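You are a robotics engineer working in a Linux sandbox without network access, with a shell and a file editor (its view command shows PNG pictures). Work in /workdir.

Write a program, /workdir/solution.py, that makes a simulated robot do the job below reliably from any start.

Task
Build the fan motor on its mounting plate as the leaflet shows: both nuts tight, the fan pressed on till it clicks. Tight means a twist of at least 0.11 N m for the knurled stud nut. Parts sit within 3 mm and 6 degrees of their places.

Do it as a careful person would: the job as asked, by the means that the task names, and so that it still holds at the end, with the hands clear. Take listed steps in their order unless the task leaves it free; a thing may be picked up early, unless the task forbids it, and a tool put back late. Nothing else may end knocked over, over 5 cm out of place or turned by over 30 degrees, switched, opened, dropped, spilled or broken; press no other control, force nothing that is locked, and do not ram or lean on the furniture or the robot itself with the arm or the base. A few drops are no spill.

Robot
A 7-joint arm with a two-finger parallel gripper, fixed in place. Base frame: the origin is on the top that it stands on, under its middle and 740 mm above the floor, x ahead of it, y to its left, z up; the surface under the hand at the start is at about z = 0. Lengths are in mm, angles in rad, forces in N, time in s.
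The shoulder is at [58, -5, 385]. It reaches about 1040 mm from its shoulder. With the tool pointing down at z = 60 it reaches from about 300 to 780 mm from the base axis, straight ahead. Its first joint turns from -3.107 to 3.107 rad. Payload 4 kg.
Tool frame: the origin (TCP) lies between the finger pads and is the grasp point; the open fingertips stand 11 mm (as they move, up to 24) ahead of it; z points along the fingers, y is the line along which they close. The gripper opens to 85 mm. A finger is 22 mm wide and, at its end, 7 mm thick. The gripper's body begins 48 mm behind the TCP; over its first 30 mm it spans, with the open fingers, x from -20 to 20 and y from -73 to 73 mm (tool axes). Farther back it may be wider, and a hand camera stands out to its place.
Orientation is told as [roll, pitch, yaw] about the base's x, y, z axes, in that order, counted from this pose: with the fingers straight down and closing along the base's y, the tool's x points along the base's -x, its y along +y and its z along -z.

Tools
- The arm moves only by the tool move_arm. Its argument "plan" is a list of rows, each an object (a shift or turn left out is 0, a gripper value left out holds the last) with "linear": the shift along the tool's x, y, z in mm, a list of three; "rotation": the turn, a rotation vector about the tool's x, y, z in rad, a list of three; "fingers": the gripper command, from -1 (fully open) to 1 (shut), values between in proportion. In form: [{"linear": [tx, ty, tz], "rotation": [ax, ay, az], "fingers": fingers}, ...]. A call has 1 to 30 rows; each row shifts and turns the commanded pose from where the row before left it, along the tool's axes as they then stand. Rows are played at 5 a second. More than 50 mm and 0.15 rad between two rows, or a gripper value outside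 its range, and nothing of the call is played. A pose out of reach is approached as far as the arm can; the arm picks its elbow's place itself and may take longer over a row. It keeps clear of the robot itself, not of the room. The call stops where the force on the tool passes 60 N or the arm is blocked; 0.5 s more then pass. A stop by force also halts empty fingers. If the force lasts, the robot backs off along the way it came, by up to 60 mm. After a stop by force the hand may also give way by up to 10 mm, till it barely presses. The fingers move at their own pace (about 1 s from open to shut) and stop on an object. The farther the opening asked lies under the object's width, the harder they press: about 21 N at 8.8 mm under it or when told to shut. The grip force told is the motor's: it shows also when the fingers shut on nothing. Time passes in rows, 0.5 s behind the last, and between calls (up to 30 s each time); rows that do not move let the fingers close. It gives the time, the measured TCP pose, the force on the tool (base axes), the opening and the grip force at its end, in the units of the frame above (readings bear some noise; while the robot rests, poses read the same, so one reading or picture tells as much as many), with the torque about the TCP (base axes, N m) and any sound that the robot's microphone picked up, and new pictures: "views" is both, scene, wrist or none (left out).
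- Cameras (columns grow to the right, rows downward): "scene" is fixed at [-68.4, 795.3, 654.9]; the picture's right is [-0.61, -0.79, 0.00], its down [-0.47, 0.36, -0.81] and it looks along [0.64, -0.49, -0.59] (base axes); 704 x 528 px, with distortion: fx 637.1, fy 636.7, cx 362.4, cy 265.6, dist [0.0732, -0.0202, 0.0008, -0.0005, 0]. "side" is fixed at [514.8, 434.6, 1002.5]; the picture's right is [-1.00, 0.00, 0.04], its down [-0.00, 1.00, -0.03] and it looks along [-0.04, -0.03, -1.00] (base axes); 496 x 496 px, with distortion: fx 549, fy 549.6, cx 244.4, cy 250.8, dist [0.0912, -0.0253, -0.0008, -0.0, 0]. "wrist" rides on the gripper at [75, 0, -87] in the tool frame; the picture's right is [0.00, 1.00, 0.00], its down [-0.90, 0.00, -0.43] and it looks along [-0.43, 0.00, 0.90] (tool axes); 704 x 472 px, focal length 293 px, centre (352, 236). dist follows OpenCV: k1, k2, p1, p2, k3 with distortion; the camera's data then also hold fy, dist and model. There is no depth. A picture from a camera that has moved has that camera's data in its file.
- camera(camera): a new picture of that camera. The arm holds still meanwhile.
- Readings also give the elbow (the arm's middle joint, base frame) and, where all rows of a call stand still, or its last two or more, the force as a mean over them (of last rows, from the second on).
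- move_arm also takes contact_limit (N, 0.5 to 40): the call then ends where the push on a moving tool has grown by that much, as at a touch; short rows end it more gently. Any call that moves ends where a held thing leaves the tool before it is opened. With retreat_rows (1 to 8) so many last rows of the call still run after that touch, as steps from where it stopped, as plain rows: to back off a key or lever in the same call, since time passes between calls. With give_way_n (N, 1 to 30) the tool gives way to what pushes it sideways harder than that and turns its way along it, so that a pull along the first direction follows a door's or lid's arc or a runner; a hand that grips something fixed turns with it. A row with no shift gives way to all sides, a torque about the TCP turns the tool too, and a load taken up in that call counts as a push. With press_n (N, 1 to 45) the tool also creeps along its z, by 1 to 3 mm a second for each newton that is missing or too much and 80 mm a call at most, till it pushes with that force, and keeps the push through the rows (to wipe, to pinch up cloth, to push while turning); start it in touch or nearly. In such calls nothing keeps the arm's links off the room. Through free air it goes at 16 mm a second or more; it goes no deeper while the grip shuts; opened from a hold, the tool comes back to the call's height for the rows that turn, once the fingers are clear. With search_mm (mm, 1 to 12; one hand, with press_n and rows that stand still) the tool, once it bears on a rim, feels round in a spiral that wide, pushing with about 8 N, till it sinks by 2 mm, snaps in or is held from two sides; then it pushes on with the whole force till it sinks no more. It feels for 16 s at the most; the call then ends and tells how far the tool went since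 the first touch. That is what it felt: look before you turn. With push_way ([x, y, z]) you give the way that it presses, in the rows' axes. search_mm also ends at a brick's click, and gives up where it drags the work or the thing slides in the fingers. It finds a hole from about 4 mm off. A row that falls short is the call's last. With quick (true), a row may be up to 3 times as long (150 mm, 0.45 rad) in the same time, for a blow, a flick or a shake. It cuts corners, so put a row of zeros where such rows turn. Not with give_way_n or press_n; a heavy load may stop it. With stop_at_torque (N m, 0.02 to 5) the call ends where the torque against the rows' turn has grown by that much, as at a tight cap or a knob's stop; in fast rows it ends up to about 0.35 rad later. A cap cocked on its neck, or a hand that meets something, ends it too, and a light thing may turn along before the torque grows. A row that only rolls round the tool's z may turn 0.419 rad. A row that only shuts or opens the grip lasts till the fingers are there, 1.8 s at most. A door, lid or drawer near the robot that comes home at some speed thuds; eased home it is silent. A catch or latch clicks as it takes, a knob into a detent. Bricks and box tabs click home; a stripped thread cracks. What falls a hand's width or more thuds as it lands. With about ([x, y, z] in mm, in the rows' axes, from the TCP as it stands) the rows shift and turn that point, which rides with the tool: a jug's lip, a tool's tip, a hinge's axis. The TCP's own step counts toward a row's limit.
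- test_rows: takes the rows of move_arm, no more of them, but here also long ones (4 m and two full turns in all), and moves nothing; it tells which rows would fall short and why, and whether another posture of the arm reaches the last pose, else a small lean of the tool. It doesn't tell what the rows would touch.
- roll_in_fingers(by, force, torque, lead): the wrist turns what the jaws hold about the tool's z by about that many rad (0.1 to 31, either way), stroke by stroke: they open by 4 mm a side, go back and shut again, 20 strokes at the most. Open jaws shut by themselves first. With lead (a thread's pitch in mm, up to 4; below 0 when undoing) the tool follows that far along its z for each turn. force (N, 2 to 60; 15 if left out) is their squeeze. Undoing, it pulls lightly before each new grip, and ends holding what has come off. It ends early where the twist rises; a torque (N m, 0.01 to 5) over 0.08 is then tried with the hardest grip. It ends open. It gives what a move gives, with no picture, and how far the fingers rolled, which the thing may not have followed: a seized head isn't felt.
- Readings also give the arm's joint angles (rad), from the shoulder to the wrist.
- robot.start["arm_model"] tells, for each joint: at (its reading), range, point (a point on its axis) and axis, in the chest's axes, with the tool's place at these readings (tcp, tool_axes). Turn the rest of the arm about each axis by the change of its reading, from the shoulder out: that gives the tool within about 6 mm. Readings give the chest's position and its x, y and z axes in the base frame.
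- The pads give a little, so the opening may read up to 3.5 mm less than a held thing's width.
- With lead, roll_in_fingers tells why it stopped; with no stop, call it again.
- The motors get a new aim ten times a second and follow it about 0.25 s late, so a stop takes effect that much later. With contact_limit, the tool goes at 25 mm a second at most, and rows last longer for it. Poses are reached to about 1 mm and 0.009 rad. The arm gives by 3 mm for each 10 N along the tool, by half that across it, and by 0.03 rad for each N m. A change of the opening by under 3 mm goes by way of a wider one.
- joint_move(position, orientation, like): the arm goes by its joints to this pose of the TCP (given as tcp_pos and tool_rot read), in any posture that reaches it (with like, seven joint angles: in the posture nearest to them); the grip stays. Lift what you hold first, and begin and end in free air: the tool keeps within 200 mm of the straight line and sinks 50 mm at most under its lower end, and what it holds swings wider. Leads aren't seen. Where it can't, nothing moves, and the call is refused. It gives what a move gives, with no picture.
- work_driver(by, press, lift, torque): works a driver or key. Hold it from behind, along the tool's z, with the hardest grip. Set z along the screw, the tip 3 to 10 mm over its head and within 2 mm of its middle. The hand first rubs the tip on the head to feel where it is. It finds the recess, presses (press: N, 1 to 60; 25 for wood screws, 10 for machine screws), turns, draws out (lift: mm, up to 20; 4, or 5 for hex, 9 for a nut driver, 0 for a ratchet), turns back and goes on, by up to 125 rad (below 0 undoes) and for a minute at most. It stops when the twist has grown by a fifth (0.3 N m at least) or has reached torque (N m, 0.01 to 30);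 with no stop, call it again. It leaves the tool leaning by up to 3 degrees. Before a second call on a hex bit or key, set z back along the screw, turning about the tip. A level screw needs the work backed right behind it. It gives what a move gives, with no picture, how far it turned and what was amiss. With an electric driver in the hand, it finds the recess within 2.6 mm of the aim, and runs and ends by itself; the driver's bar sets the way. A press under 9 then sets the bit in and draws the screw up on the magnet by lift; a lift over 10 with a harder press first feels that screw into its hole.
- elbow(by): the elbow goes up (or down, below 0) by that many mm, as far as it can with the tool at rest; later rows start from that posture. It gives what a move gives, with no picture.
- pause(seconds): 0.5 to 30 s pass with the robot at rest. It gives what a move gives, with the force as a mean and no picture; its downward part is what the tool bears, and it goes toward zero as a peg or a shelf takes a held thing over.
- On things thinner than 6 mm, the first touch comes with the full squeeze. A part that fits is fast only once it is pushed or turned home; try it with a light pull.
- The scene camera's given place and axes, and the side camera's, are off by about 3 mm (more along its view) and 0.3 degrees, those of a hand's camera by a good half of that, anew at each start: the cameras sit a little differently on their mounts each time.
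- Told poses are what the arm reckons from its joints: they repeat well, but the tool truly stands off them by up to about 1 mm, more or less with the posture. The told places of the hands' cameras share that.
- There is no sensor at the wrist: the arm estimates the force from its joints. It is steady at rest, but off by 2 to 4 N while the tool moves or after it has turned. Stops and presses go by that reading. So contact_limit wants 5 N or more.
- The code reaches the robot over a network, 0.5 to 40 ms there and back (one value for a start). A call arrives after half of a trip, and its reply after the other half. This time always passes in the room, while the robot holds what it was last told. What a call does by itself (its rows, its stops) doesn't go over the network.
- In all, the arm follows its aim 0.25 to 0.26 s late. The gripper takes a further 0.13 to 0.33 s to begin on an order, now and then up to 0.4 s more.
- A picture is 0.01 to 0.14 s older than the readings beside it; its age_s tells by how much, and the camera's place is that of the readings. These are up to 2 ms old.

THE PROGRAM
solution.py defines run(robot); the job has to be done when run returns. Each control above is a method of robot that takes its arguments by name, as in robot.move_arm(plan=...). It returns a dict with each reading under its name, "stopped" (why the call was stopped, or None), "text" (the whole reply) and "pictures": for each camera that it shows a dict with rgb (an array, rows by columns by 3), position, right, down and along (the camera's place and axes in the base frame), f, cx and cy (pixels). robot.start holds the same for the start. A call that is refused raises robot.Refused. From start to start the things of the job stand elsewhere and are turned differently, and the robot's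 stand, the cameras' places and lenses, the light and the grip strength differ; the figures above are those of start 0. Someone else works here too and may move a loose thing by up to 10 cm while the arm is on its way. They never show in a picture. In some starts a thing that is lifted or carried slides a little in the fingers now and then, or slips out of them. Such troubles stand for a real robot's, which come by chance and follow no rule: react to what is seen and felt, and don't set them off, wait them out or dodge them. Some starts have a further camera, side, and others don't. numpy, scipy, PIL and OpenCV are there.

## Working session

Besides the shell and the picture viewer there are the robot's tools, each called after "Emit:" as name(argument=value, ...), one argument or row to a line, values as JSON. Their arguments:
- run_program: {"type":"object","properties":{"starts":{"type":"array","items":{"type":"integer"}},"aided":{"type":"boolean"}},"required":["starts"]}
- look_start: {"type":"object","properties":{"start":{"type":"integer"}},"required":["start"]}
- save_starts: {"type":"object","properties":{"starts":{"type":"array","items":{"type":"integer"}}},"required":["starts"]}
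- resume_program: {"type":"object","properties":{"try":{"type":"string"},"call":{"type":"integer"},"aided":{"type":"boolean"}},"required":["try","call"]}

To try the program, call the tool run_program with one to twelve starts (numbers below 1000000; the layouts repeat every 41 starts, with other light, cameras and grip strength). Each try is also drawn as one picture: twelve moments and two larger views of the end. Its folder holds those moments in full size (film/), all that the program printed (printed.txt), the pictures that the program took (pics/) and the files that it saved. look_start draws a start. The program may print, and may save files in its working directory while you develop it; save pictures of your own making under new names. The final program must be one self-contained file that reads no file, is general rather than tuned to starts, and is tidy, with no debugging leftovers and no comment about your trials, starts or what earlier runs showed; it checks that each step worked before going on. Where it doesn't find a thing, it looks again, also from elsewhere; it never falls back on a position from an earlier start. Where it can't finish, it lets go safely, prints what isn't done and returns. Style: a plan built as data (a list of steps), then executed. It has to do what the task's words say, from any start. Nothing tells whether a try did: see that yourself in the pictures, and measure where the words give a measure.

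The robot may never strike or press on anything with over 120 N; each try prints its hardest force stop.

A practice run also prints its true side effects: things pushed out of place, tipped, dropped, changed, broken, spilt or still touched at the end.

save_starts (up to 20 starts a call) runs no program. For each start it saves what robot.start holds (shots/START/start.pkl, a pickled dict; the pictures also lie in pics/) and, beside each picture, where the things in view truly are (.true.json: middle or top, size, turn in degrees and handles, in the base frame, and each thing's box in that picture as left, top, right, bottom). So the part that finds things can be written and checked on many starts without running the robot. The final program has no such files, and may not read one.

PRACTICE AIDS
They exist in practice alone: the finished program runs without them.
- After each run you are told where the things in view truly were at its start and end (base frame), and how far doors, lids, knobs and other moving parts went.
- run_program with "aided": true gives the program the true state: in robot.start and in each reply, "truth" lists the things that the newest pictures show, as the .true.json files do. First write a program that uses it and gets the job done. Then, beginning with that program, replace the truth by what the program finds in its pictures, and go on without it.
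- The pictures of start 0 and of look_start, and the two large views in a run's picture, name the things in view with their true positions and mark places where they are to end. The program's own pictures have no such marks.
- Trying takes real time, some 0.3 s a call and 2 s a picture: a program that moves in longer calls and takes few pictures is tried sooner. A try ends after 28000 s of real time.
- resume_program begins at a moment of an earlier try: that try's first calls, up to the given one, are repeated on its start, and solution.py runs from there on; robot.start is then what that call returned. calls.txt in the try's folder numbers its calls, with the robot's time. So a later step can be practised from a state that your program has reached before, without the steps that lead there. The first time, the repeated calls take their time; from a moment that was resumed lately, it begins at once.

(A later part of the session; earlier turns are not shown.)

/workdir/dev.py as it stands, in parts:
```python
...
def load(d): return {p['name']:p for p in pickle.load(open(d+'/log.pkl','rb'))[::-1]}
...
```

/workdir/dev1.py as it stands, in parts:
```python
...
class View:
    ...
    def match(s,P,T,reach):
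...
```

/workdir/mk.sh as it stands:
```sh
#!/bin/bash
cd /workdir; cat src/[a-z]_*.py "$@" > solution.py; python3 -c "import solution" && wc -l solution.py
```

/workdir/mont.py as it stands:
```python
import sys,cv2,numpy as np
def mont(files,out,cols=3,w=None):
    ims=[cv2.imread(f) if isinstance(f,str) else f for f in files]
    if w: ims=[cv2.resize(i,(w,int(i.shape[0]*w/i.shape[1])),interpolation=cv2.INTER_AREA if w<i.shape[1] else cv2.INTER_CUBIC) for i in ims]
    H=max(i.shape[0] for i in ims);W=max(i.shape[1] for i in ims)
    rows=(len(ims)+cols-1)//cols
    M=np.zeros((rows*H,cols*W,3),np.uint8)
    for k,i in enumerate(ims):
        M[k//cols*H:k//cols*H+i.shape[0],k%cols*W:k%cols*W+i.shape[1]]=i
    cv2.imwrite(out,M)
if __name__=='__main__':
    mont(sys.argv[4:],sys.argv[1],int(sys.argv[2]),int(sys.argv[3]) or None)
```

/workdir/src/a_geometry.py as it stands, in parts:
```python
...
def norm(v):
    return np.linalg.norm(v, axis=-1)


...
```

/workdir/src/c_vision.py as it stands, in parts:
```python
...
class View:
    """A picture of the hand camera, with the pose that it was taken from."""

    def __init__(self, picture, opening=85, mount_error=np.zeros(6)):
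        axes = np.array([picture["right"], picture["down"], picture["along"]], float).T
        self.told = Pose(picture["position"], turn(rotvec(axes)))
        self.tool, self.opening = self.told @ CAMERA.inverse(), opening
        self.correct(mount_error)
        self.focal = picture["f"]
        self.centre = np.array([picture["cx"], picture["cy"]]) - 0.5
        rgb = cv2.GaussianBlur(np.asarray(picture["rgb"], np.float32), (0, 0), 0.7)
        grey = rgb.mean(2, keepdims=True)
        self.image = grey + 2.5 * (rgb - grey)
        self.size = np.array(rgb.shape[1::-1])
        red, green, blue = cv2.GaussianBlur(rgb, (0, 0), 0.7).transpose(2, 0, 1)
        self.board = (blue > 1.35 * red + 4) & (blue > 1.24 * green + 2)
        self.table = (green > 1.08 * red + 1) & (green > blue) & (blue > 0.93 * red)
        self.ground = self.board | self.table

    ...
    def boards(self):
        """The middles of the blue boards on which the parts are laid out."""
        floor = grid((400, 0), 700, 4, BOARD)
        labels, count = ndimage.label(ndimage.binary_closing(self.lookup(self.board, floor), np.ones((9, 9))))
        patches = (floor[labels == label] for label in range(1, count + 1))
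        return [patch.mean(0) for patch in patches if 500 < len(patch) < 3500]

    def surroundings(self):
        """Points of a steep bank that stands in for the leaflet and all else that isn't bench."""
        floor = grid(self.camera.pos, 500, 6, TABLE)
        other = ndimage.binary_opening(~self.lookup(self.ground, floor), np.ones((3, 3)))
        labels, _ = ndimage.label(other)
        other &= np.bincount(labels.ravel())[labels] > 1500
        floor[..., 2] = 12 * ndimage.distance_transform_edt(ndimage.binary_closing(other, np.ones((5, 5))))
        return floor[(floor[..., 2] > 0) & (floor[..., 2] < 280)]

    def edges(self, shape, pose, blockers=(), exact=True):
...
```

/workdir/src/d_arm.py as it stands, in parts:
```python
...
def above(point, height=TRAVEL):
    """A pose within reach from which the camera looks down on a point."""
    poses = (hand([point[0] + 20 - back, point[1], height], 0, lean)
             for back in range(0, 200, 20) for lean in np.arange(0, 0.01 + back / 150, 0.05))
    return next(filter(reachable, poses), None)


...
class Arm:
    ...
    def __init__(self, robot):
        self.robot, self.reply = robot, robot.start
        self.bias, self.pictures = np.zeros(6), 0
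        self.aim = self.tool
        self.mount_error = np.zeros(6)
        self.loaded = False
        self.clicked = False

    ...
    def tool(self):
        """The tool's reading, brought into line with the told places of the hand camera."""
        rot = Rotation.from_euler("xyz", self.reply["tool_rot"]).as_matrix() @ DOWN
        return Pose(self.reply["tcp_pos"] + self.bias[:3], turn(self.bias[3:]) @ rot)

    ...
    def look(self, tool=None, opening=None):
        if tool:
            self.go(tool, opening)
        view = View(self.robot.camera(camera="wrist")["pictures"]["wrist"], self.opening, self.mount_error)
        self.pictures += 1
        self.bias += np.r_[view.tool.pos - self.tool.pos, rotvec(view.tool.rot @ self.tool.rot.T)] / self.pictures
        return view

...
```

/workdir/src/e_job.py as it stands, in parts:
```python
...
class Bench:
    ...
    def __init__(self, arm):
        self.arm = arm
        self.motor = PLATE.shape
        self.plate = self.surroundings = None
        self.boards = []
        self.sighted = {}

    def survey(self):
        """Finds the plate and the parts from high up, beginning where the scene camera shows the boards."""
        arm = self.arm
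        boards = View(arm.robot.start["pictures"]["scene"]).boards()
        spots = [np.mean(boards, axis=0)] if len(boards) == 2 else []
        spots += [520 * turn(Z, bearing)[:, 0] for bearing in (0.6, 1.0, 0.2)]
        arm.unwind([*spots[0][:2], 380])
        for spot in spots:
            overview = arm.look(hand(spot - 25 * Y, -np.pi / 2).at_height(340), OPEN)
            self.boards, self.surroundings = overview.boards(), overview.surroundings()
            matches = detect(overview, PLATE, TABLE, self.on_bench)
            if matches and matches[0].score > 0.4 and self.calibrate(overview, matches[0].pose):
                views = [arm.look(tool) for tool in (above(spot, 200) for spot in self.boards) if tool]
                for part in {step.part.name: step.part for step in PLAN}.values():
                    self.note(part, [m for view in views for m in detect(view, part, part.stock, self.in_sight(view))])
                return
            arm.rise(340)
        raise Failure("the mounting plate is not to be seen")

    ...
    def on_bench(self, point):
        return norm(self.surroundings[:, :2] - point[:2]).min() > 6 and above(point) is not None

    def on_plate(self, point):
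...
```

```bash
cd /workdir && python3 - <<'E'
p='/workdir/src/c_vision.py'; s=open(p).read()
s=s.replace("opening=85, mount_error=np.zeros(6)):","opening=85, mount_error=np.zeros(6), cast=1):")
s=s.replace("cv2.GaussianBlur(rgb, (0, 0), 0.7).transpose(2, 0, 1)","(cv2.GaussianBlur(rgb, (0, 0), 0.7) / cast).transpose(2, 0, 1)")
s=s.replace("(green > 1.08 * red + 1) & (green > blue) & (blue > 0.93 * red)","(green > 1.09 * red + 1) & (green > 0.98 * blue) & (blue > 0.97 * red)")
s=s.replace('''        floor[..., 2] = 12 * ndimage.distance_transform_edt(ndimage.binary_closing(other, np.ones((5, 5))))
        return floor[(floor[..., 2] > 0) & (floor[..., 2] < 280)]
''','''        other = ndimage.binary_fill_holes(other)
        floor[..., 2] = np.minimum(12 * ndimage.distance_transform_edt(other), 280)
        return floor[other]
''')
open(p,'w').write(s)
p='/workdir/src/d_arm.py'; s=open(p).read()
s=s.replace('''        view = View(self.robot.camera(camera="wrist")["pictures"]["wrist"], self.opening, self.mount_error)
''','''        picture = self.robot.camera(camera="wrist")["pictures"]["wrist"]
        if not self.pictures:
            palm = np.mean(picture["rgb"][-25:, 320:384], axis=(0, 1))
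            self.cast = np.clip(palm / palm[1], 0.87, 1.12)
        view = View(picture, self.opening, self.mount_error, self.cast)
''')
s=s.replace("        self.mount_error = np.zeros(6)\n","        self.mount_error, self.cast = np.zeros(6), 1\n")
open(p,'w').write(s)
p='/workdir/src/e_job.py'; s=open(p).read()
s=s.replace("self.plate = self.surroundings = None","self.plate = self.middle = self.surroundings = None")
s=s.replace("self.boards, self.surroundings = overview.boards(), overview.surroundings()","self.middle, self.boards, self.surroundings = spot, overview.boards(), overview.surroundings()")
s=s.replace('''        return norm(self.surroundings[:, :2] - point[:2]).min() > 6 and above(point) is not None
''','''        clear = norm(self.surroundings[:, :2] - point[:2]).min(initial=99) > 6
        return clear and norm(point - self.middle) < 440 and above(point) is not None
''')
open(p,'w').write(s)
E
./mk.sh hook.py; python3 - <<'E'
from dev import *
s=pickle.load(open('shots/0/start.pkl','rb')); v=View(s['pictures']['wrist']); print(v.tool.pos,s['tcp_pos'],v.tool.rot, View(s['pictures']['scene']).boards())
for p in ([134,368,8],[166,285,8],[760,400,8],[850,300,0],[200,200,0]): t=above(np.array(p)); print(t and (t.pos,t.rot[:,2]))
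E
```

```text
1059 solution.py
[535.86  97.49 352.54] [534.6, 97.3, 352.4] [[-1.  0.  0.]
 [ 0.  1.  0.]
 [-0.  0. -1.]] [array([237.33, 335.18,   8.  ]), array([637.83, 329.87,   8.  ])]
(array([154., 368., 165.]), array([ 0.,  0., -1.]))
(array([186., 285., 165.]), array([ 0.,  0., -1.]))
(array([720., 400., 165.]), array([ 0.25,  0.  , -0.97]))
(array([810., 300., 165.]), array([ 0.34,  0.  , -0.94]))
(array([ 80., 200., 165.]), array([ 0.78,  0.  , -0.62]))
```

Emit:
run_program(
  starts=[15,16,17,18,19,20],
  aided=true,
)

```text
start 15: the program ran to its end; ended at 138 s after 75 calls; force stops 0; side effects: none; picture: runs/019_start15/film.png
truly, at the start (base frame, mm): bearing bracket middle [696.0, 374.0, 19.0], turned 178.0 degrees; bearing bracket middle [592.0, 378.0, 19.0], turned 178.0 degrees; stud spacer middle [291.0, 262.0, 15.0], turned 170.0 degrees; stud spacer middle [249.0, 269.0, 15.0], turned 170.0 degrees; stud spacer middle [299.0, 309.0, 15.0], turned 170.0 degrees; stud spacer middle [257.0, 316.0, 15.0], turned 170.0 degrees; laminated motor frame middle [691.0, 284.0, 17.0], turned 178.0 degrees; field coil middle [591.0, 287.0, 24.0], turned -176.0 degrees; rotor middle [173.0, 393.0, 63.0], turned 170.0 degrees; knurled stud nut middle [299.0, 369.0, 14.0], turned 170.0 degrees; knurled stud nut middle [247.0, 378.0, 14.0], turned 170.0 degrees; fan middle [166.0, 305.0, 21.0], turned 170.0 degrees; motor mounting plate middle [440.0, 320.0, 52.0], turned 180.0 degrees; rotor board middle [221.0, 330.0, 12.0], turned 170.0 degrees; motor leaflet middle [429.0, 62.0, 133.0], turned 177.0 degrees; core board middle [642.0, 320.0, 8.0], turned 178.0 degrees
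truly, at the end (base frame, mm): bearing bracket middle [696.0, 374.0, 19.0], turned 178.0 degrees; bearing bracket middle [440.0, 304.0, 30.0], turned -180.0 degrees; stud spacer middle [291.0, 262.0, 15.0], turned 170.0 degrees; stud spacer middle [249.0, 269.0, 15.0], turned 170.0 degrees; stud spacer middle [320.0, 339.0, 15.0], turned -29.0 degrees; stud spacer middle [257.0, 316.0, 15.0], turned 170.0 degrees; laminated motor frame middle [691.0, 284.0, 17.0], turned 178.0 degrees; field coil middle [596.0, 289.0, 24.0], turned -176.0 degrees; rotor middle [173.0, 393.0, 63.0], turned 170.0 degrees; knurled stud nut middle [299.0, 369.0, 14.0], turned 170.0 degrees; knurled stud nut middle [247.0, 378.0, 14.0], turned 170.0 degrees; fan middle [166.0, 305.0, 21.0], turned 170.0 degrees; core board middle [642.0, 320.0, 8.0], turned 178.0 degrees; motor mounting plate middle [440.0, 320.0, 52.0], turned 180.0 degrees; motor leaflet middle [429.0, 62.0, 133.0], turned 177.0 degrees; rotor board middle [221.0, 330.0, 12.0], turned 170.0 degrees
Mounting the first lower spacer: the part slipped out of the fingers.
Mounting the first lower spacer: the arm was held up on its way.
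~~~~~~~~~~~~~~~~~~~~~~~~^^^^^^
  File "solution.py", line 1032, in g
    r=f(self,*a,**k)
  File "solution.py", line 957, in mount
    arm.let_go()
    ~~~~~~~~~~^^
  File "solution.py", line 618, in let_go
    self.rise()
    ~~~~~~~~~^^
  File "solution.py", line 601, in rise
    self.go(self.aim.at_height(height))
    ~~~~~~~^^^^^^^^^^^^^^^^^^^^^^^^^^^^
  File "solution.py", line 584, in go
    raise Setback("the arm was held up on its way")
<run_path>.Setback: the arm was held up on its way

start 16: the program ran to its end; ended at 573 s after 397 calls; force stops 0; side effects: none; picture: runs/019_start16/film.png
truly, at the start (base frame, mm): bearing bracket middle [714.0, 362.0, 19.0], turned -173.0 degrees; bearing bracket middle [611.0, 350.0, 19.0], turned -173.0 degrees; stud spacer middle [313.0, 317.0, 15.0], turned -158.0 degrees; stud spacer middle [274.0, 301.0, 15.0], turned -158.0 degrees; stud spacer middle [296.0, 360.0, 15.0], turned -158.0 degrees; stud spacer middle [257.0, 345.0, 15.0], turned -158.0 degrees; laminated motor frame middle [723.0, 273.0, 17.0], turned -173.0 degrees; field coil middle [624.0, 260.0, 24.0], turned -167.0 degrees; rotor middle [145.0, 367.0, 63.0], turned -158.0 degrees; knurled stud nut middle [265.0, 412.0, 14.0], turned -158.0 degrees; knurled stud nut middle [216.0, 393.0, 14.0], turned -158.0 degrees; fan middle [184.0, 288.0, 21.0], turned -158.0 degrees; motor leaflet middle [468.0, 64.0, 133.0], turned 173.0 degrees
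truly, at the end (base frame, mm): bearing bracket middle [441.0, 304.0, 84.0], turned -180.0 degrees; bearing bracket middle [441.0, 304.0, 30.0], turned -180.0 degrees; stud spacer middle [469.0, 304.0, 41.0], turned -158.0 degrees; stud spacer middle [469.0, 304.0, 73.0], turned -159.0 degrees; stud spacer middle [412.0, 304.0, 41.0], turned -167.0 degrees; stud spacer middle [412.0, 304.0, 73.0], turned -158.0 degrees; laminated motor frame middle [441.0, 320.0, 57.0], turned -180.0 degrees; field coil middle [441.0, 346.0, 57.0], turned -180.0 degrees; rotor middle [441.0, 304.0, 73.0], turned -162.0 degrees; knurled stud nut middle [265.0, 412.0, 14.0], turned -158.0 degrees; knurled stud nut middle [216.0, 393.0, 14.0], turned -158.0 degrees; fan middle [184.0, 288.0, 21.0], turned -158.0 degrees; core board middle [669.0, 301.0, 8.0], turned -173.0 degrees; motor mounting plate middle [440.0, 320.0, 52.0], turned -180.0 degrees; motor leaflet middle [468.0, 64.0, 133.0], turned 173.0 degrees
Mounting the first nut: the arm was held up on its way.
Mounting the first nut: the arm was held up on its way.
Mounting the first nut: the arm was held up on its way.
Mounting the first nut: the arm was held up on its way.
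Mounting the first nut: the arm was held up on its way.
Mounting the first nut: the arm was held up on its way.
Mounting the first nut: the arm was held up on its way.
Mounting the first nut: the arm was held up on its way.
FAIL it could not be put on its place

start 17: the program ran to its end; ended at 1017 s after 675 calls; force stops 0; side effects: none; picture: runs/019_start17/film.png
truly, at the start (base frame, mm): bearing bracket middle [747.0, 381.0, 19.0], turned 164.0 degrees; bearing bracket middle [647.0, 409.0, 19.0], turned 164.0 degrees; stud spacer middle [336.0, 257.0, 15.0], turned -177.0 degrees; stud spacer middle [294.0, 255.0, 15.0], turned -177.0 degrees; stud spacer middle [334.0, 304.0, 15.0], turned -177.0 degrees; stud spacer middle [292.0, 302.0, 15.0], turned -177.0 degrees; laminated motor frame middle [720.0, 295.0, 17.0], turned 164.0 degrees; field coil middle [624.0, 321.0, 24.0], turned 170.0 degrees; rotor middle [193.0, 359.0, 63.0], turned -177.0 degrees; knurled stud nut middle [321.0, 363.0, 14.0], turned -177.0 degrees; knurled stud nut middle [269.0, 361.0, 14.0], turned -177.0 degrees; fan middle [205.0, 271.0, 21.0], turned -177.0 degrees; rotor board middle [254.0, 308.0, 12.0], turned -177.0 degrees; motor mounting plate middle [440.0, 320.0, 52.0], turned 180.0 degrees; motor leaflet middle [469.0, 70.0, 133.0], turned -176.0 degrees
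truly, at the end (base frame, mm): bearing bracket middle [441.0, 304.0, 84.0], turned 180.0 degrees; bearing bracket middle [441.0, 304.0, 30.0], turned 180.0 degrees; stud spacer middle [411.0, 304.0, 41.0], turned -177.0 degrees; stud spacer middle [412.0, 304.0, 73.0], turned -177.0 degrees; stud spacer middle [469.0, 304.0, 41.0], turned -177.0 degrees; stud spacer middle [469.0, 304.0, 73.0], turned -176.0 degrees; laminated motor frame middle [441.0, 320.0, 57.0], turned 180.0 degrees; field coil middle [441.0, 346.0, 57.0], turned 180.0 degrees; rotor middle [441.0, 304.0, 73.0], turned -176.0 degrees; knurled stud nut middle [469.0, 304.0, 94.0], turned -15.0 degrees; knurled stud nut middle [411.0, 304.0, 94.0], turned -5.0 degrees; fan middle [439.0, 304.0, 127.0], turned 180.0 degrees; motor mounting plate middle [440.0, 320.0, 52.0], turned -180.0 degrees; motor leaflet middle [469.0, 70.0, 133.0], turned -176.0 degrees; rotor board middle [253.0, 308.0, 12.0], turned -177.0 degrees; core board middle [681.0, 341.0, 8.0], turned 164.0 degrees
Mounting the frame: the part slipped out of the fingers.

start 18: the program ran to its end; ended at 1124 s after 753 calls; force stops 0; side effects: none; picture: runs/019_start18/film.png
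truly, at the start (base frame, mm): bearing bracket middle [686.0, 361.0, 19.0], turned 177.0 degrees; bearing bracket middle [582.0, 366.0, 19.0], turned 177.0 degrees; stud spacer middle [305.0, 327.0, 15.0], turned -155.0 degrees; stud spacer middle [267.0, 310.0, 15.0], turned -155.0 degrees; stud spacer middle [285.0, 370.0, 15.0], turned -155.0 degrees; stud spacer middle [247.0, 352.0, 15.0], turned -155.0 degrees; laminated motor frame middle [679.0, 271.0, 17.0], turned 177.0 degrees; field coil middle [579.0, 275.0, 24.0], turned -177.0 degrees; rotor middle [134.0, 368.0, 63.0], turned -155.0 degrees; knurled stud nut middle [251.0, 420.0, 14.0], turned -155.0 degrees; knurled stud nut middle [204.0, 398.0, 14.0], turned -155.0 degrees; fan middle [178.0, 291.0, 21.0], turned -155.0 degrees; motor leaflet middle [427.0, 59.0, 133.0], turned 172.0 degrees; motor mounting plate middle [440.0, 320.0, 52.0], turned 180.0 degrees; core board middle [631.0, 307.0, 8.0], turned 177.0 degrees
truly, at the end (base frame, mm): bearing bracket middle [440.0, 304.0, 84.0], turned 179.0 degrees; bearing bracket middle [440.0, 304.0, 30.0], turned 179.0 degrees; stud spacer middle [469.0, 304.0, 41.0], turned -156.0 degrees; stud spacer middle [468.0, 304.0, 73.0], turned -156.0 degrees; stud spacer middle [410.0, 305.0, 41.0], turned -156.0 degrees; stud spacer middle [411.0, 305.0, 73.0], turned -154.0 degrees; laminated motor frame middle [440.0, 320.0, 57.0], turned 179.0 degrees; field coil middle [440.0, 346.0, 57.0], turned 179.0 degrees; rotor middle [439.0, 304.0, 73.0], turned -156.0 degrees; knurled stud nut middle [468.0, 304.0, 94.0], turned 7.0 degrees; knurled stud nut middle [410.0, 305.0, 94.0], turned 4.0 degrees; fan middle [437.0, 304.0, 127.0], turned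 179.0 degrees; motor mounting plate middle [439.0, 320.0, 52.0], turned 179.0 degrees; motor leaflet middle [427.0, 59.0, 133.0], turned 172.0 degrees; core board middle [631.0, 307.0, 8.0], turned 177.0 degrees; rotor board middle [209.0, 343.0, 12.0], turned -155.0 degrees
Mounting the first nut: the arm was held up on its way.
Mounting the first nut: the arm was held up on its way.
Mounting the first nut: the arm was held up on its way.

start 19: the program ran to its end; ended at 1080 s after 695 calls; force stops 0; side effects: none; picture: runs/019_start19/film.png
truly, at the start (base frame, mm): bearing bracket middle [680.0, 405.0, 19.0], turned -161.0 degrees; bearing bracket middle [582.0, 371.0, 19.0], turned -161.0 degrees; stud spacer middle [304.0, 291.0, 15.0], turned -173.0 degrees; stud spacer middle [262.0, 286.0, 15.0], turned -173.0 degrees; stud spacer middle [298.0, 338.0, 15.0], turned -173.0 degrees; stud spacer middle [256.0, 332.0, 15.0], turned -173.0 degrees; laminated motor frame middle [708.0, 320.0, 17.0], turned -161.0 degrees; field coil middle [614.0, 286.0, 24.0], turned -155.0 degrees; rotor middle [153.0, 381.0, 63.0], turned -173.0 degrees; knurled stud nut middle [280.0, 396.0, 14.0], turned -173.0 degrees; knurled stud nut middle [229.0, 389.0, 14.0], turned -173.0 degrees; fan middle [172.0, 295.0, 21.0], turned -173.0 degrees; rotor board middle [217.0, 335.0, 12.0], turned -173.0 degrees; motor mounting plate middle [440.0, 320.0, 52.0], turned -180.0 degrees; motor leaflet middle [425.0, 100.0, 133.0], turned -179.0 degrees
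truly, at the end (base frame, mm): bearing bracket middle [440.0, 304.0, 84.0], turned -180.0 degrees; bearing bracket middle [440.0, 304.0, 30.0], turned -179.0 degrees; stud spacer middle [468.0, 303.0, 41.0], turned -172.0 degrees; stud spacer middle [469.0, 304.0, 73.0], turned -172.0 degrees; stud spacer middle [411.0, 303.0, 41.0], turned -172.0 degrees; stud spacer middle [410.0, 304.0, 73.0], turned -172.0 degrees; laminated motor frame middle [440.0, 320.0, 57.0], turned -180.0 degrees; field coil middle [440.0, 345.0, 57.0], turned -180.0 degrees; rotor middle [440.0, 304.0, 73.0], turned -170.0 degrees; knurled stud nut middle [469.0, 304.0, 94.0], turned -9.0 degrees; knurled stud nut middle [411.0, 303.0, 94.0], turned -11.0 degrees; fan middle [437.0, 304.0, 127.0], turned -179.0 degrees; motor mounting plate middle [440.0, 319.0, 52.0], turned -180.0 degrees; motor leaflet middle [425.0, 100.0, 133.0], turned -179.0 degrees; core board middle [650.0, 335.0, 8.0], turned -161.0 degrees; rotor board middle [217.0, 335.0, 12.0], turned -173.0 degrees

start 20: the program ran to its end; ended at 1042 s after 655 calls; force stops 0; side effects: none; picture: runs/019_start20/film.png
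truly, at the start (base frame, mm): bearing bracket middle [717.0, 366.0, 19.0], turned 173.0 degrees; bearing bracket middle [614.0, 379.0, 19.0], turned 173.0 degrees; stud spacer middle [293.0, 252.0, 15.0], turned 174.0 degrees; stud spacer middle [251.0, 256.0, 15.0], turned 174.0 degrees; stud spacer middle [297.0, 299.0, 15.0], turned 174.0 degrees; stud spacer middle [255.0, 303.0, 15.0], turned 174.0 degrees; laminated motor frame middle [704.0, 277.0, 17.0], turned 173.0 degrees; field coil middle [605.0, 289.0, 24.0], turned 179.0 degrees; rotor middle [166.0, 374.0, 63.0], turned 174.0 degrees; knurled stud nut middle [293.0, 359.0, 14.0], turned 174.0 degrees; knurled stud nut middle [241.0, 364.0, 14.0], turned 174.0 degrees; fan middle [165.0, 285.0, 21.0], turned 174.0 degrees; rotor board middle [218.0, 314.0, 12.0], turned 174.0 degrees
truly, at the end (base frame, mm): bearing bracket middle [440.0, 304.0, 84.0], turned 179.0 degrees; bearing bracket middle [440.0, 304.0, 30.0], turned 180.0 degrees; stud spacer middle [411.0, 304.0, 41.0], turned 175.0 degrees; stud spacer middle [411.0, 304.0, 73.0], turned 174.0 degrees; stud spacer middle [469.0, 304.0, 41.0], turned 174.0 degrees; stud spacer middle [469.0, 304.0, 73.0], turned 173.0 degrees; laminated motor frame middle [440.0, 320.0, 57.0], turned -180.0 degrees; field coil middle [440.0, 346.0, 57.0], turned -180.0 degrees; rotor middle [440.0, 304.0, 73.0], turned 173.0 degrees; knurled stud nut middle [469.0, 304.0, 94.0], turned -29.0 degrees; knurled stud nut middle [411.0, 304.0, 94.0], turned -32.0 degrees; fan middle [438.0, 304.0, 127.0], turned 180.0 degrees; motor mounting plate middle [440.0, 320.0, 52.0], turned 180.0 degrees; motor leaflet middle [443.0, 83.0, 133.0], turned 179.0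 degrees; core board middle [659.0, 317.0, 8.0], turned 173.0 degrees; rotor board middle [218.0, 314.0, 12.0], turned 175.0 degrees
Mounting the first nut: the plate has moved.
```

```bash
cd /workdir; for s in 17 20; do cat runs/019_start$s/sum.txt; done; grep -h tighten runs/019_start1[89]/sum.txt; grep -c search_mm runs/019*/trace.txt; tail -n 12 runs/019_start15/trace.txt | cut -c1-250; grep -n -B3 -m1 "stopped\|out of reach" <(sed -n '/9nut/,$p' runs/019_start16/trace.txt) | cut -c1-350
```

```text
 cal 0.74 [-1.2 -2.   1.6] [439.3 304.5   0.2] bias [-0.9  0.3  0. ] [ 1.3 -0.  -0.9]
35 0bracket A0.69(-1.0 0.5 0.0) H0.73(-0.6 -0.2 1.1)s-0.7 P0.83(-0.4 0.0 F1 118.4 P0.69(-0.5 -0.0 S0.90 0.0
88 1spacer A0.78(-0.9 0.1 0.0) H0.86(-0.6 -0.2 0.7)s-1.0 P0.84(-0.5 -0.0 F1 104.9 P0.85(-0.5 0.2 S0.83 0.4
130 2spacer A0.77(-0.3 0.1 0.0) H0.85(-0.2 -0.4 -0.0)s-0.5 P0.75(-0.3 0.1 F1 104.6 P0.81(-0.3 0.1 S0.66 -0.4
171 3frame A0.77(-0.4 0.4 0.0) A0.74(-0.7 -0.2 0.0) H0.78(-0.8 -0.1 0.6)s-0.7 P0.67(-0.0 -0.1 F1 93.0 P0.57(0.3 0.1 S0.88 0.1
231 4coil A0.78(-1.2 0.6 0.0) H0.78(-1.5 -0.3 1.5)s-1.0 P0.77(0.5 -0.4 F0 82.9 P0.70(0.5 -0.3 S0.74 -1.0
267 5rotor A0.87(-0.9 -0.1 -0.0) H0.56(-0.8 -0.4 0.8)s-0.8 P0.73(0.1 0.2 F1 59.4 P0.71(0.5 0.1 S0.85 -0.9
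312 6spacer A0.81(-0.8 -0.1 0.0) H0.33(-0.7 1.6 -3.1)s0.0 P0.76(-0.5 0.1 F0 71.8 P0.79(-0.3 -0.1 S0.92 -0.3
358 7spacer A0.83(-0.3 -0.1 0.0) H0.85(-0.3 -0.3 0.9)s-0.8 P0.72(0.4 0.2 F1 72.3 P0.58(0.6 0.4 S0.86 -1.7
399 8bracket A0.56(-1.1 0.1 0.0) H0.75(-0.2 0.1 0.4)s-0.7 P0.70(1.1 -0.2 F1 64.6 P0.73(0.4 0.2 S0.85 -0.6
438 9nut A0.70(-0.7 0.4 0.0) H0.63(-1.1 0.2 0.3)s-0.1 P0.48(-0.8 -0.1 F1 45.4 P0.85(-0.1 0.0 S0.93 -0.4
488 10nut_tighten 93.48 92.49 91.96 91.01 90.27 89.25 88.32 88.47
696 11nut A0.47X A0.79(-0.5 0.5 0.0) H0.58(-0.8 0.2 -0.5)s-0.1 P0.62(-0.7 -0.0 F1 46.8 P0.79(0.3 0.5 S0.84 -1.9
762 12nut_tighten 93.55 92.43 91.59 91.09 90.08 89.39 88.42 88.63
976 13fan A0.71(1.1 -1.7 0.0) H0.75(0.7 -2.1 0.5)s-0.5 P0.84(0.3 0.1 F1 20.3 P0.66(0.5 0.1 S0.75 0.1
1015 14fan_press
 cal 0.74 [ 1.   2.7 -0.6] [441.  304.5  -0.1] bias [-0.1  1.1 -0.1] [ 0.1 -1.5 -0.6]
34 0bracket A0.77(1.5 0.9 0.0) H0.69(1.1 0.8 -0.4)s-0.3 P0.75(1.3 0.4 F1 117.4 P0.64(1.4 0.3 S0.87 -1.1
86 1spacer A0.81(0.9 0.9 0.0) H0.85(1.2 1.1 0.4)s-0.4 P0.74(1.1 -0.0 F1 104.7 P0.75(1.0 0.0 S0.82 -0.0
130 2spacer A0.87(0.2 1.3 0.0) H0.84(0.9 1.3 0.7)s-0.7 P0.73(1.3 0.8 F1 105.4 P0.68(1.1 0.3 S0.65 -0.9
170 3frame A0.67(1.0 0.6 0.0) H0.74(0.7 0.9 0.4)s-0.4 P0.82(1.4 0.5 F1 92.5 P0.54(1.7 0.4 S0.88 -0.6
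206 4coil A0.68(0.5 0.4 0.0) H0.76(1.1 1.3 0.3)s-0.2 P0.73(2.1 -0.2 F1 81.9 P0.63(2.0 -0.3 S0.55 -3.2
256 5rotor A0.87(0.9 1.0 -0.0) H0.53(0.8 0.8 0.6)s-0.2 P0.69(2.2 0.5 F1 61.1 P0.73(2.3 -0.1 S0.88 -1.4
301 6spacer A0.73(1.2 1.1 0.0) H0.89(0.3 1.1 1.0)s-0.4 P0.71(1.3 0.2 F1 73.6 P0.64(1.5 -0.1 S0.82 -1.1
341 7spacer A0.73(0.6 1.3 0.0) H0.85(1.1 1.1 0.7)s-0.6 P0.79(2.3 0.5 F1 72.4 P0.61(2.7 0.5 S0.87 -4.1
382 8bracket A0.71(1.7 0.8 0.0) H0.69(1.0 1.0 -0.2)s0.2 P0.71(2.2 0.1 F1 62.6 P0.68(2.2 0.3 S0.79 -1.7
420 9nut A0.75(1.2 0.9 0.0) H0.61(-0.4 0.5 -0.8)s2.5 P0.44(0.8 -0.2 H0.59(-0.8 -0.7 -0.6)s1.7 P0.59(0.5 -0.4 F1 41.6 P0.67(1.5 -0.1 S0.92 -1.5
499 10nut_tighten 93.04 92.64 91.89 90.96 90.41 89.35 88.73 88.50
723 11nut A0.77(1.4 0.9 0.0) H0.53(-0.7 0.7 -1.0)s0.2 P0.60(0.3 0.4 F1 45.7 P0.70(1.6 0.1 S0.77 -2.1
779 12nut_tighten 92.67 92.30 91.25 90.36 89.70 89.04 88.14 88.12
1000 13fan A0.70(0.5 1.8 0.0) H0.72(0.5 1.2 0.1)s-0.6 P0.63(1.7 -0.1 F1 21.4 P0.58(2.1 0.2 S0.76 -0.8
1040 14fan_press
603 10nut_tighten 93.22 92.10 91.50 90.92 89.94 89.06 88.17 88.10
869 12nut_tighten 93.48 92.54 91.96 91.16 89.98 89.18 88.66 88.80
508 10nut_tighten 93.11 92.04 91.69 90.63 89.83 89.03 88.41 88.10 88.31
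802 12nut_tighten 93.27 92.36 91.58 90.55 89.76 88.82 88.39 87.92 88.21
runs/019_start15/trace.txt:0
runs/019_start16/trace.txt:0
runs/019_start17/trace.txt:2
runs/019_start18/trace.txt:1
runs/019_start19/trace.txt:2
runs/019_start20/trace.txt:2
63 pic 1spacer_mount#12
64 117.4 4  [489.3, 304.1, 200.2] [0.0, 0.007, 0.0] e [0.4 0.6 0.2] F [-1.3, 0.2, -0.9] [-0.01, -0.09, -0.06] w 85.3 0.1 
65 pic 1spacer_mount#13
66 121.0 6  [601.0, 283.1, 164.7] [-0.002, 0.0, 0.0] e [-0.7  0.6 -0.3] F [-0.3, 0.1, 0.1] [0.0, 0.02, -0.13] w 85.3 0.1 
67 pic 1spacer_mount#14
69 128.8 30  [577.9, 281.3, 152.1] [-0.003, 0.452, -2.8] e [3.  1.7 2.1] F [-1.3, 0.5, -3.7] [0.02, -0.31, -0.09] w 23.2 0.1 
70 131.1 9  [574.7, 280.4, 150.5] [-0.007, 0.499, -3.135] e [-0.2  0.8  0.5] F [-0.5, -0.7, -4.6] [0.1, -0.42, -0.22] w 23.2 0.0 
71 132.6 5  [578.9, 282.7, 65.5] [-0.02, 0.513, 3.14] e [4.  3.1 9.2] F [-1.1, -2.5, 11.1] [0.39, -0.38, -0.03] w 23.7 0.6 
72 133.3 1  [578.9, 282.6, 65.5] [-0.02, 0.513, 3.14] e [-0.2  0.8  0. ] F [-1.1, -2.5, 10.9] [0.4, -0.38, -0.03] w 23.7 1.2 
73 135.3 1  [579.0, 282.3, 65.6] [-0.021, 0.513, 3.14] e [-0.1  0.5  0.1] F [-1.3, -2.3, -3.3] [0.18, -0.3, -0.05] w 29.3 0.1 
74 136.4 3  [574.6, 280.7, 76.7] [-0.007, 0.499, -3.136] e [-4.5 -1.1 -8.8] F [-1.2, -0.7, -5.4] [0.1, -0.57, -0.07] w 29.3 0.1 
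75 137.5 3  [576.1, 281.3, 155.7] [-0.008, 0.499, -3.136] e [-3.  -0.5 -9.3] F [-1.7, 1.2, -5.9] [-0.22, -0.67, -0.24] w 29.3 0.0 
7-292 pic 9nut_mount#49
8-293 454.8 4  [687.1, 382.2, 165.0] [0.002, -0.1, 0.0] e [0.4 1.4 0. ] F [0.8, 1.4, -0.3] [-0.21, -0.13, 0.05] w 84.9 0.1 
9-294 pic 9nut_mount#50
10:311 457.8 19  [685.1, 380.3, 158.8] [0.007, 0.002, -0.609] e [-2.4 -0.1  8.8] F [-0.5, -0.5, -1.1] [-0.03, -0.08, -0.38] w 26.4 0.1 ['out of reach, approached as far as the arm can: row 9 (row 9: joint 4 at its end (1 is at the shoulder); short by 3.0 mm and 0.14 rad)']
```

```bash
cd /workdir && cat > t6.py <<'E'
import re,sys,glob,numpy as np
for d in sys.argv[1:]:
    for sec in open(d+'/trace.txt').read().split('===== ')[1:]:
        if 'tighten' not in sec[:20]: continue
        rows=[]
        for l in sec.split('\n'):
            m=re.match(r'\d+ [\d.]+ (\d+) +(\{.*?\})? ?(\[.*?\]) (\[.*?\]) e \[.*?\] F (\[.*?\]) (\[.*?\]) w ([\d.]+) ([-\d.]+)',l)
            if m: rows.append((int(m[1]),eval(m[3]),eval(m[4]),eval(m[5]),eval(m[6]),float(m[7]),float(m[8])))
        S=[(a,b,c) for a,b,c in zip(rows,rows[1:],rows[2:]) if b[0]>=4 and b[5]<17]
        print(d[-7:],len(S),'grip',S[0][1][6],S[-1][1][6],S[-1][1][5])
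        print(' Tz  ',' '.join('%3d'%(100*b[4][2]) for a,b,c in S))
        print(' dTz ',' '.join('%3d'%(100*(b[4][2]-c[4][2])) for a,b,c in S))
E
python3 t6.py runs/019_start{17,18,19,20}; grep NUT runs/019_start19/trace.txt | head -9
cat > t5.py <<'E'
from dev import *
ims=[]
for s,ks in ((15,(12,13,14)),(16,(47,48,49,50))):
    L=pickle.load(open(f'runs/019_start{s}/log.pkl','rb'))
    ims+=[L[k]['rgb'][:330,:,::-1] for k in ks]; print([L[k]['name'] for k in ks])
L=pickle.load(open(f'runs/019_start17/log.pkl','rb'))
ims+=[p['rgb'][:330,:,::-1] for p in L if p['name'].startswith('11nut')][:1]
mont(ims,'v/a.png',2)
E
python3 t5.py
```

```text
start17 28 grip 24.5 24.9 16.1
 Tz    13 -15   3   7   6   1 -14  -4  -3 -13  -8  14  -2 -27   6  12   6  -8  -3 -23  -1   0   5   2   3 -23   2  15
 dTz   11  -9  15  -3 -10  -3   1  -3   0   3  -5   9   6  -8  -4  11  11   0   8  -7   3   2  12  13   1  -7  -3  -1
start17 28 grip 25.6 24.4 16.1
 Tz     2  11  18  -6   2   7  -4  13   9 -11   4 -12  21 -10  14  -3 -13   2  -3   7  -3   5   4   0   4  26  26   8
 dTz    9   0   0   2   4  -6  -1   0   1  -3  -6  -3  20 -15  18  10  -8   9   2   9   2   8   1  -4  -1  23   4   7
start18 28 grip 25.6 25.7 16.0
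 Tz   -24 -22 -28  -2 -36 -28 -12 -27 -22 -16 -21 -19 -36 -23 -35 -21 -27 -28 -14 -21 -17 -27 -25 -24 -40 -12 -20  -2
 dTz   -6  -4  -1  17 -15   4   4  -9 -10  10  -1  10  -6   0 -14 -12 -24 -16   3  -3  12 -20   6   6 -21   7  -6  37
start18 28 grip 25.9 25.9 16.0
 Tz     9  -1  10  10   3   2   2  -9  13  -5  -5  -4   6  -1  -3  -8   4  -7  -2 -10   4   3  20  -8   3   9  -1  -3
 dTz    0  16   9   7  -6   5  -2 -17  22 -24  -5  -1  12 -17  -1   2  -7 -22   9  -9 -10   7   6 -11  14  21  -5   2
start19 32 grip 25.2 24.6 15.7
 Tz    -6  -5  10  14   3   4  10   2   6  -4   1  -2   0   9   3   4  11   3   6   6   4   8   5   3  10  -7   8  17  14   9   6  12
 dTz    1  -1   8   8   5   1   4   6   6  -2  -5  -5  -2   3   0  -5  -3  -1   3  10   0   3   0   3  -3 -11   7  13   5  10   8  -2
start19 32 grip 24.3 24.5 15.7
 Tz     5   2   8  -8  12  -1  12   8  -4   7  11  13  21   3   4  12   1   5  11   4   5  -5   5  -6   9   4   7   5  12  10 -12  -1
 dTz    9   0   2  -4   7 -14   6   3 -12   2  14   5  19  -2  -1   3  -1  -3   8  -1   0  -1  -3  -8   3   3   1   3   6   9  -4  -9
start20 28 grip 38.8 39.0 16.0
 Tz   -12 -13 -13  -1 -14 -28 -25 -24  -9 -21 -25 -32   3 -16 -16 -11 -28  -9 -14  -7 -18 -22 -28 -14  13  -2 -13 -24
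 dTz   18   6  15  16 -14  -6  -7  -3  13  -1  -3  -6   8  -1   1   3  -6  10 -10  -3 -13  -4 -10  13  17  14  15   4
start20 28 grip 38.8 38.6 15.7
 Tz     2 -30 -20   0 -15  -1 -15 -24  -7 -18  -6 -12 -14 -11 -10 -28  -8 -16 -18 -28 -13 -11 -27   1  -4  -5 -25   0
 dTz   15  -3  -6   0   0   6  -1   3  -1   1  -3  -1  -8   9   6  -9   0  -8  -3  -3  -7   6 -26   2  13  24   3   6
NUT 0.68 [468.08, 304.78, 93.11] [([469.0, 304.0, 99.0], 8.0)]
NUT 0.69 [467.92, 304.35, 92.04] [([469.0, 304.0, 98.0], 10.0)]
NUT 0.5 [468.59, 304.57, 91.69] [([469.0, 304.0, 97.0], 11.0)]
NUT 0.56 [468.1, 304.51, 90.63] [([469.0, 304.0, 96.0], 12.0)]
NUT 0.72 [468.14, 304.51, 89.83] [([469.0, 304.0, 95.0], 13.0)]
NUT 0.58 [468.19, 304.41, 89.03] [([469.0, 304.0, 95.0], 14.0)]
NUT 0.52 [468.1, 304.46, 88.41] [([469.0, 304.0, 94.0], 15.0)]
NUT 0.64 [468.15, 304.41, 88.1] [([469.0, 304.0, 94.0], -8.0)]
NUT 0.63 [468.42, 304.45, 88.31] [([469.0, 304.0, 94.0], -9.0)]
['1spacer_mount#12', '1spacer_mount#13', '1spacer_mount#14']
['9nut_mount#47', '9nut_mount#48', '9nut_mount#49', '9nut_mount#50']
```

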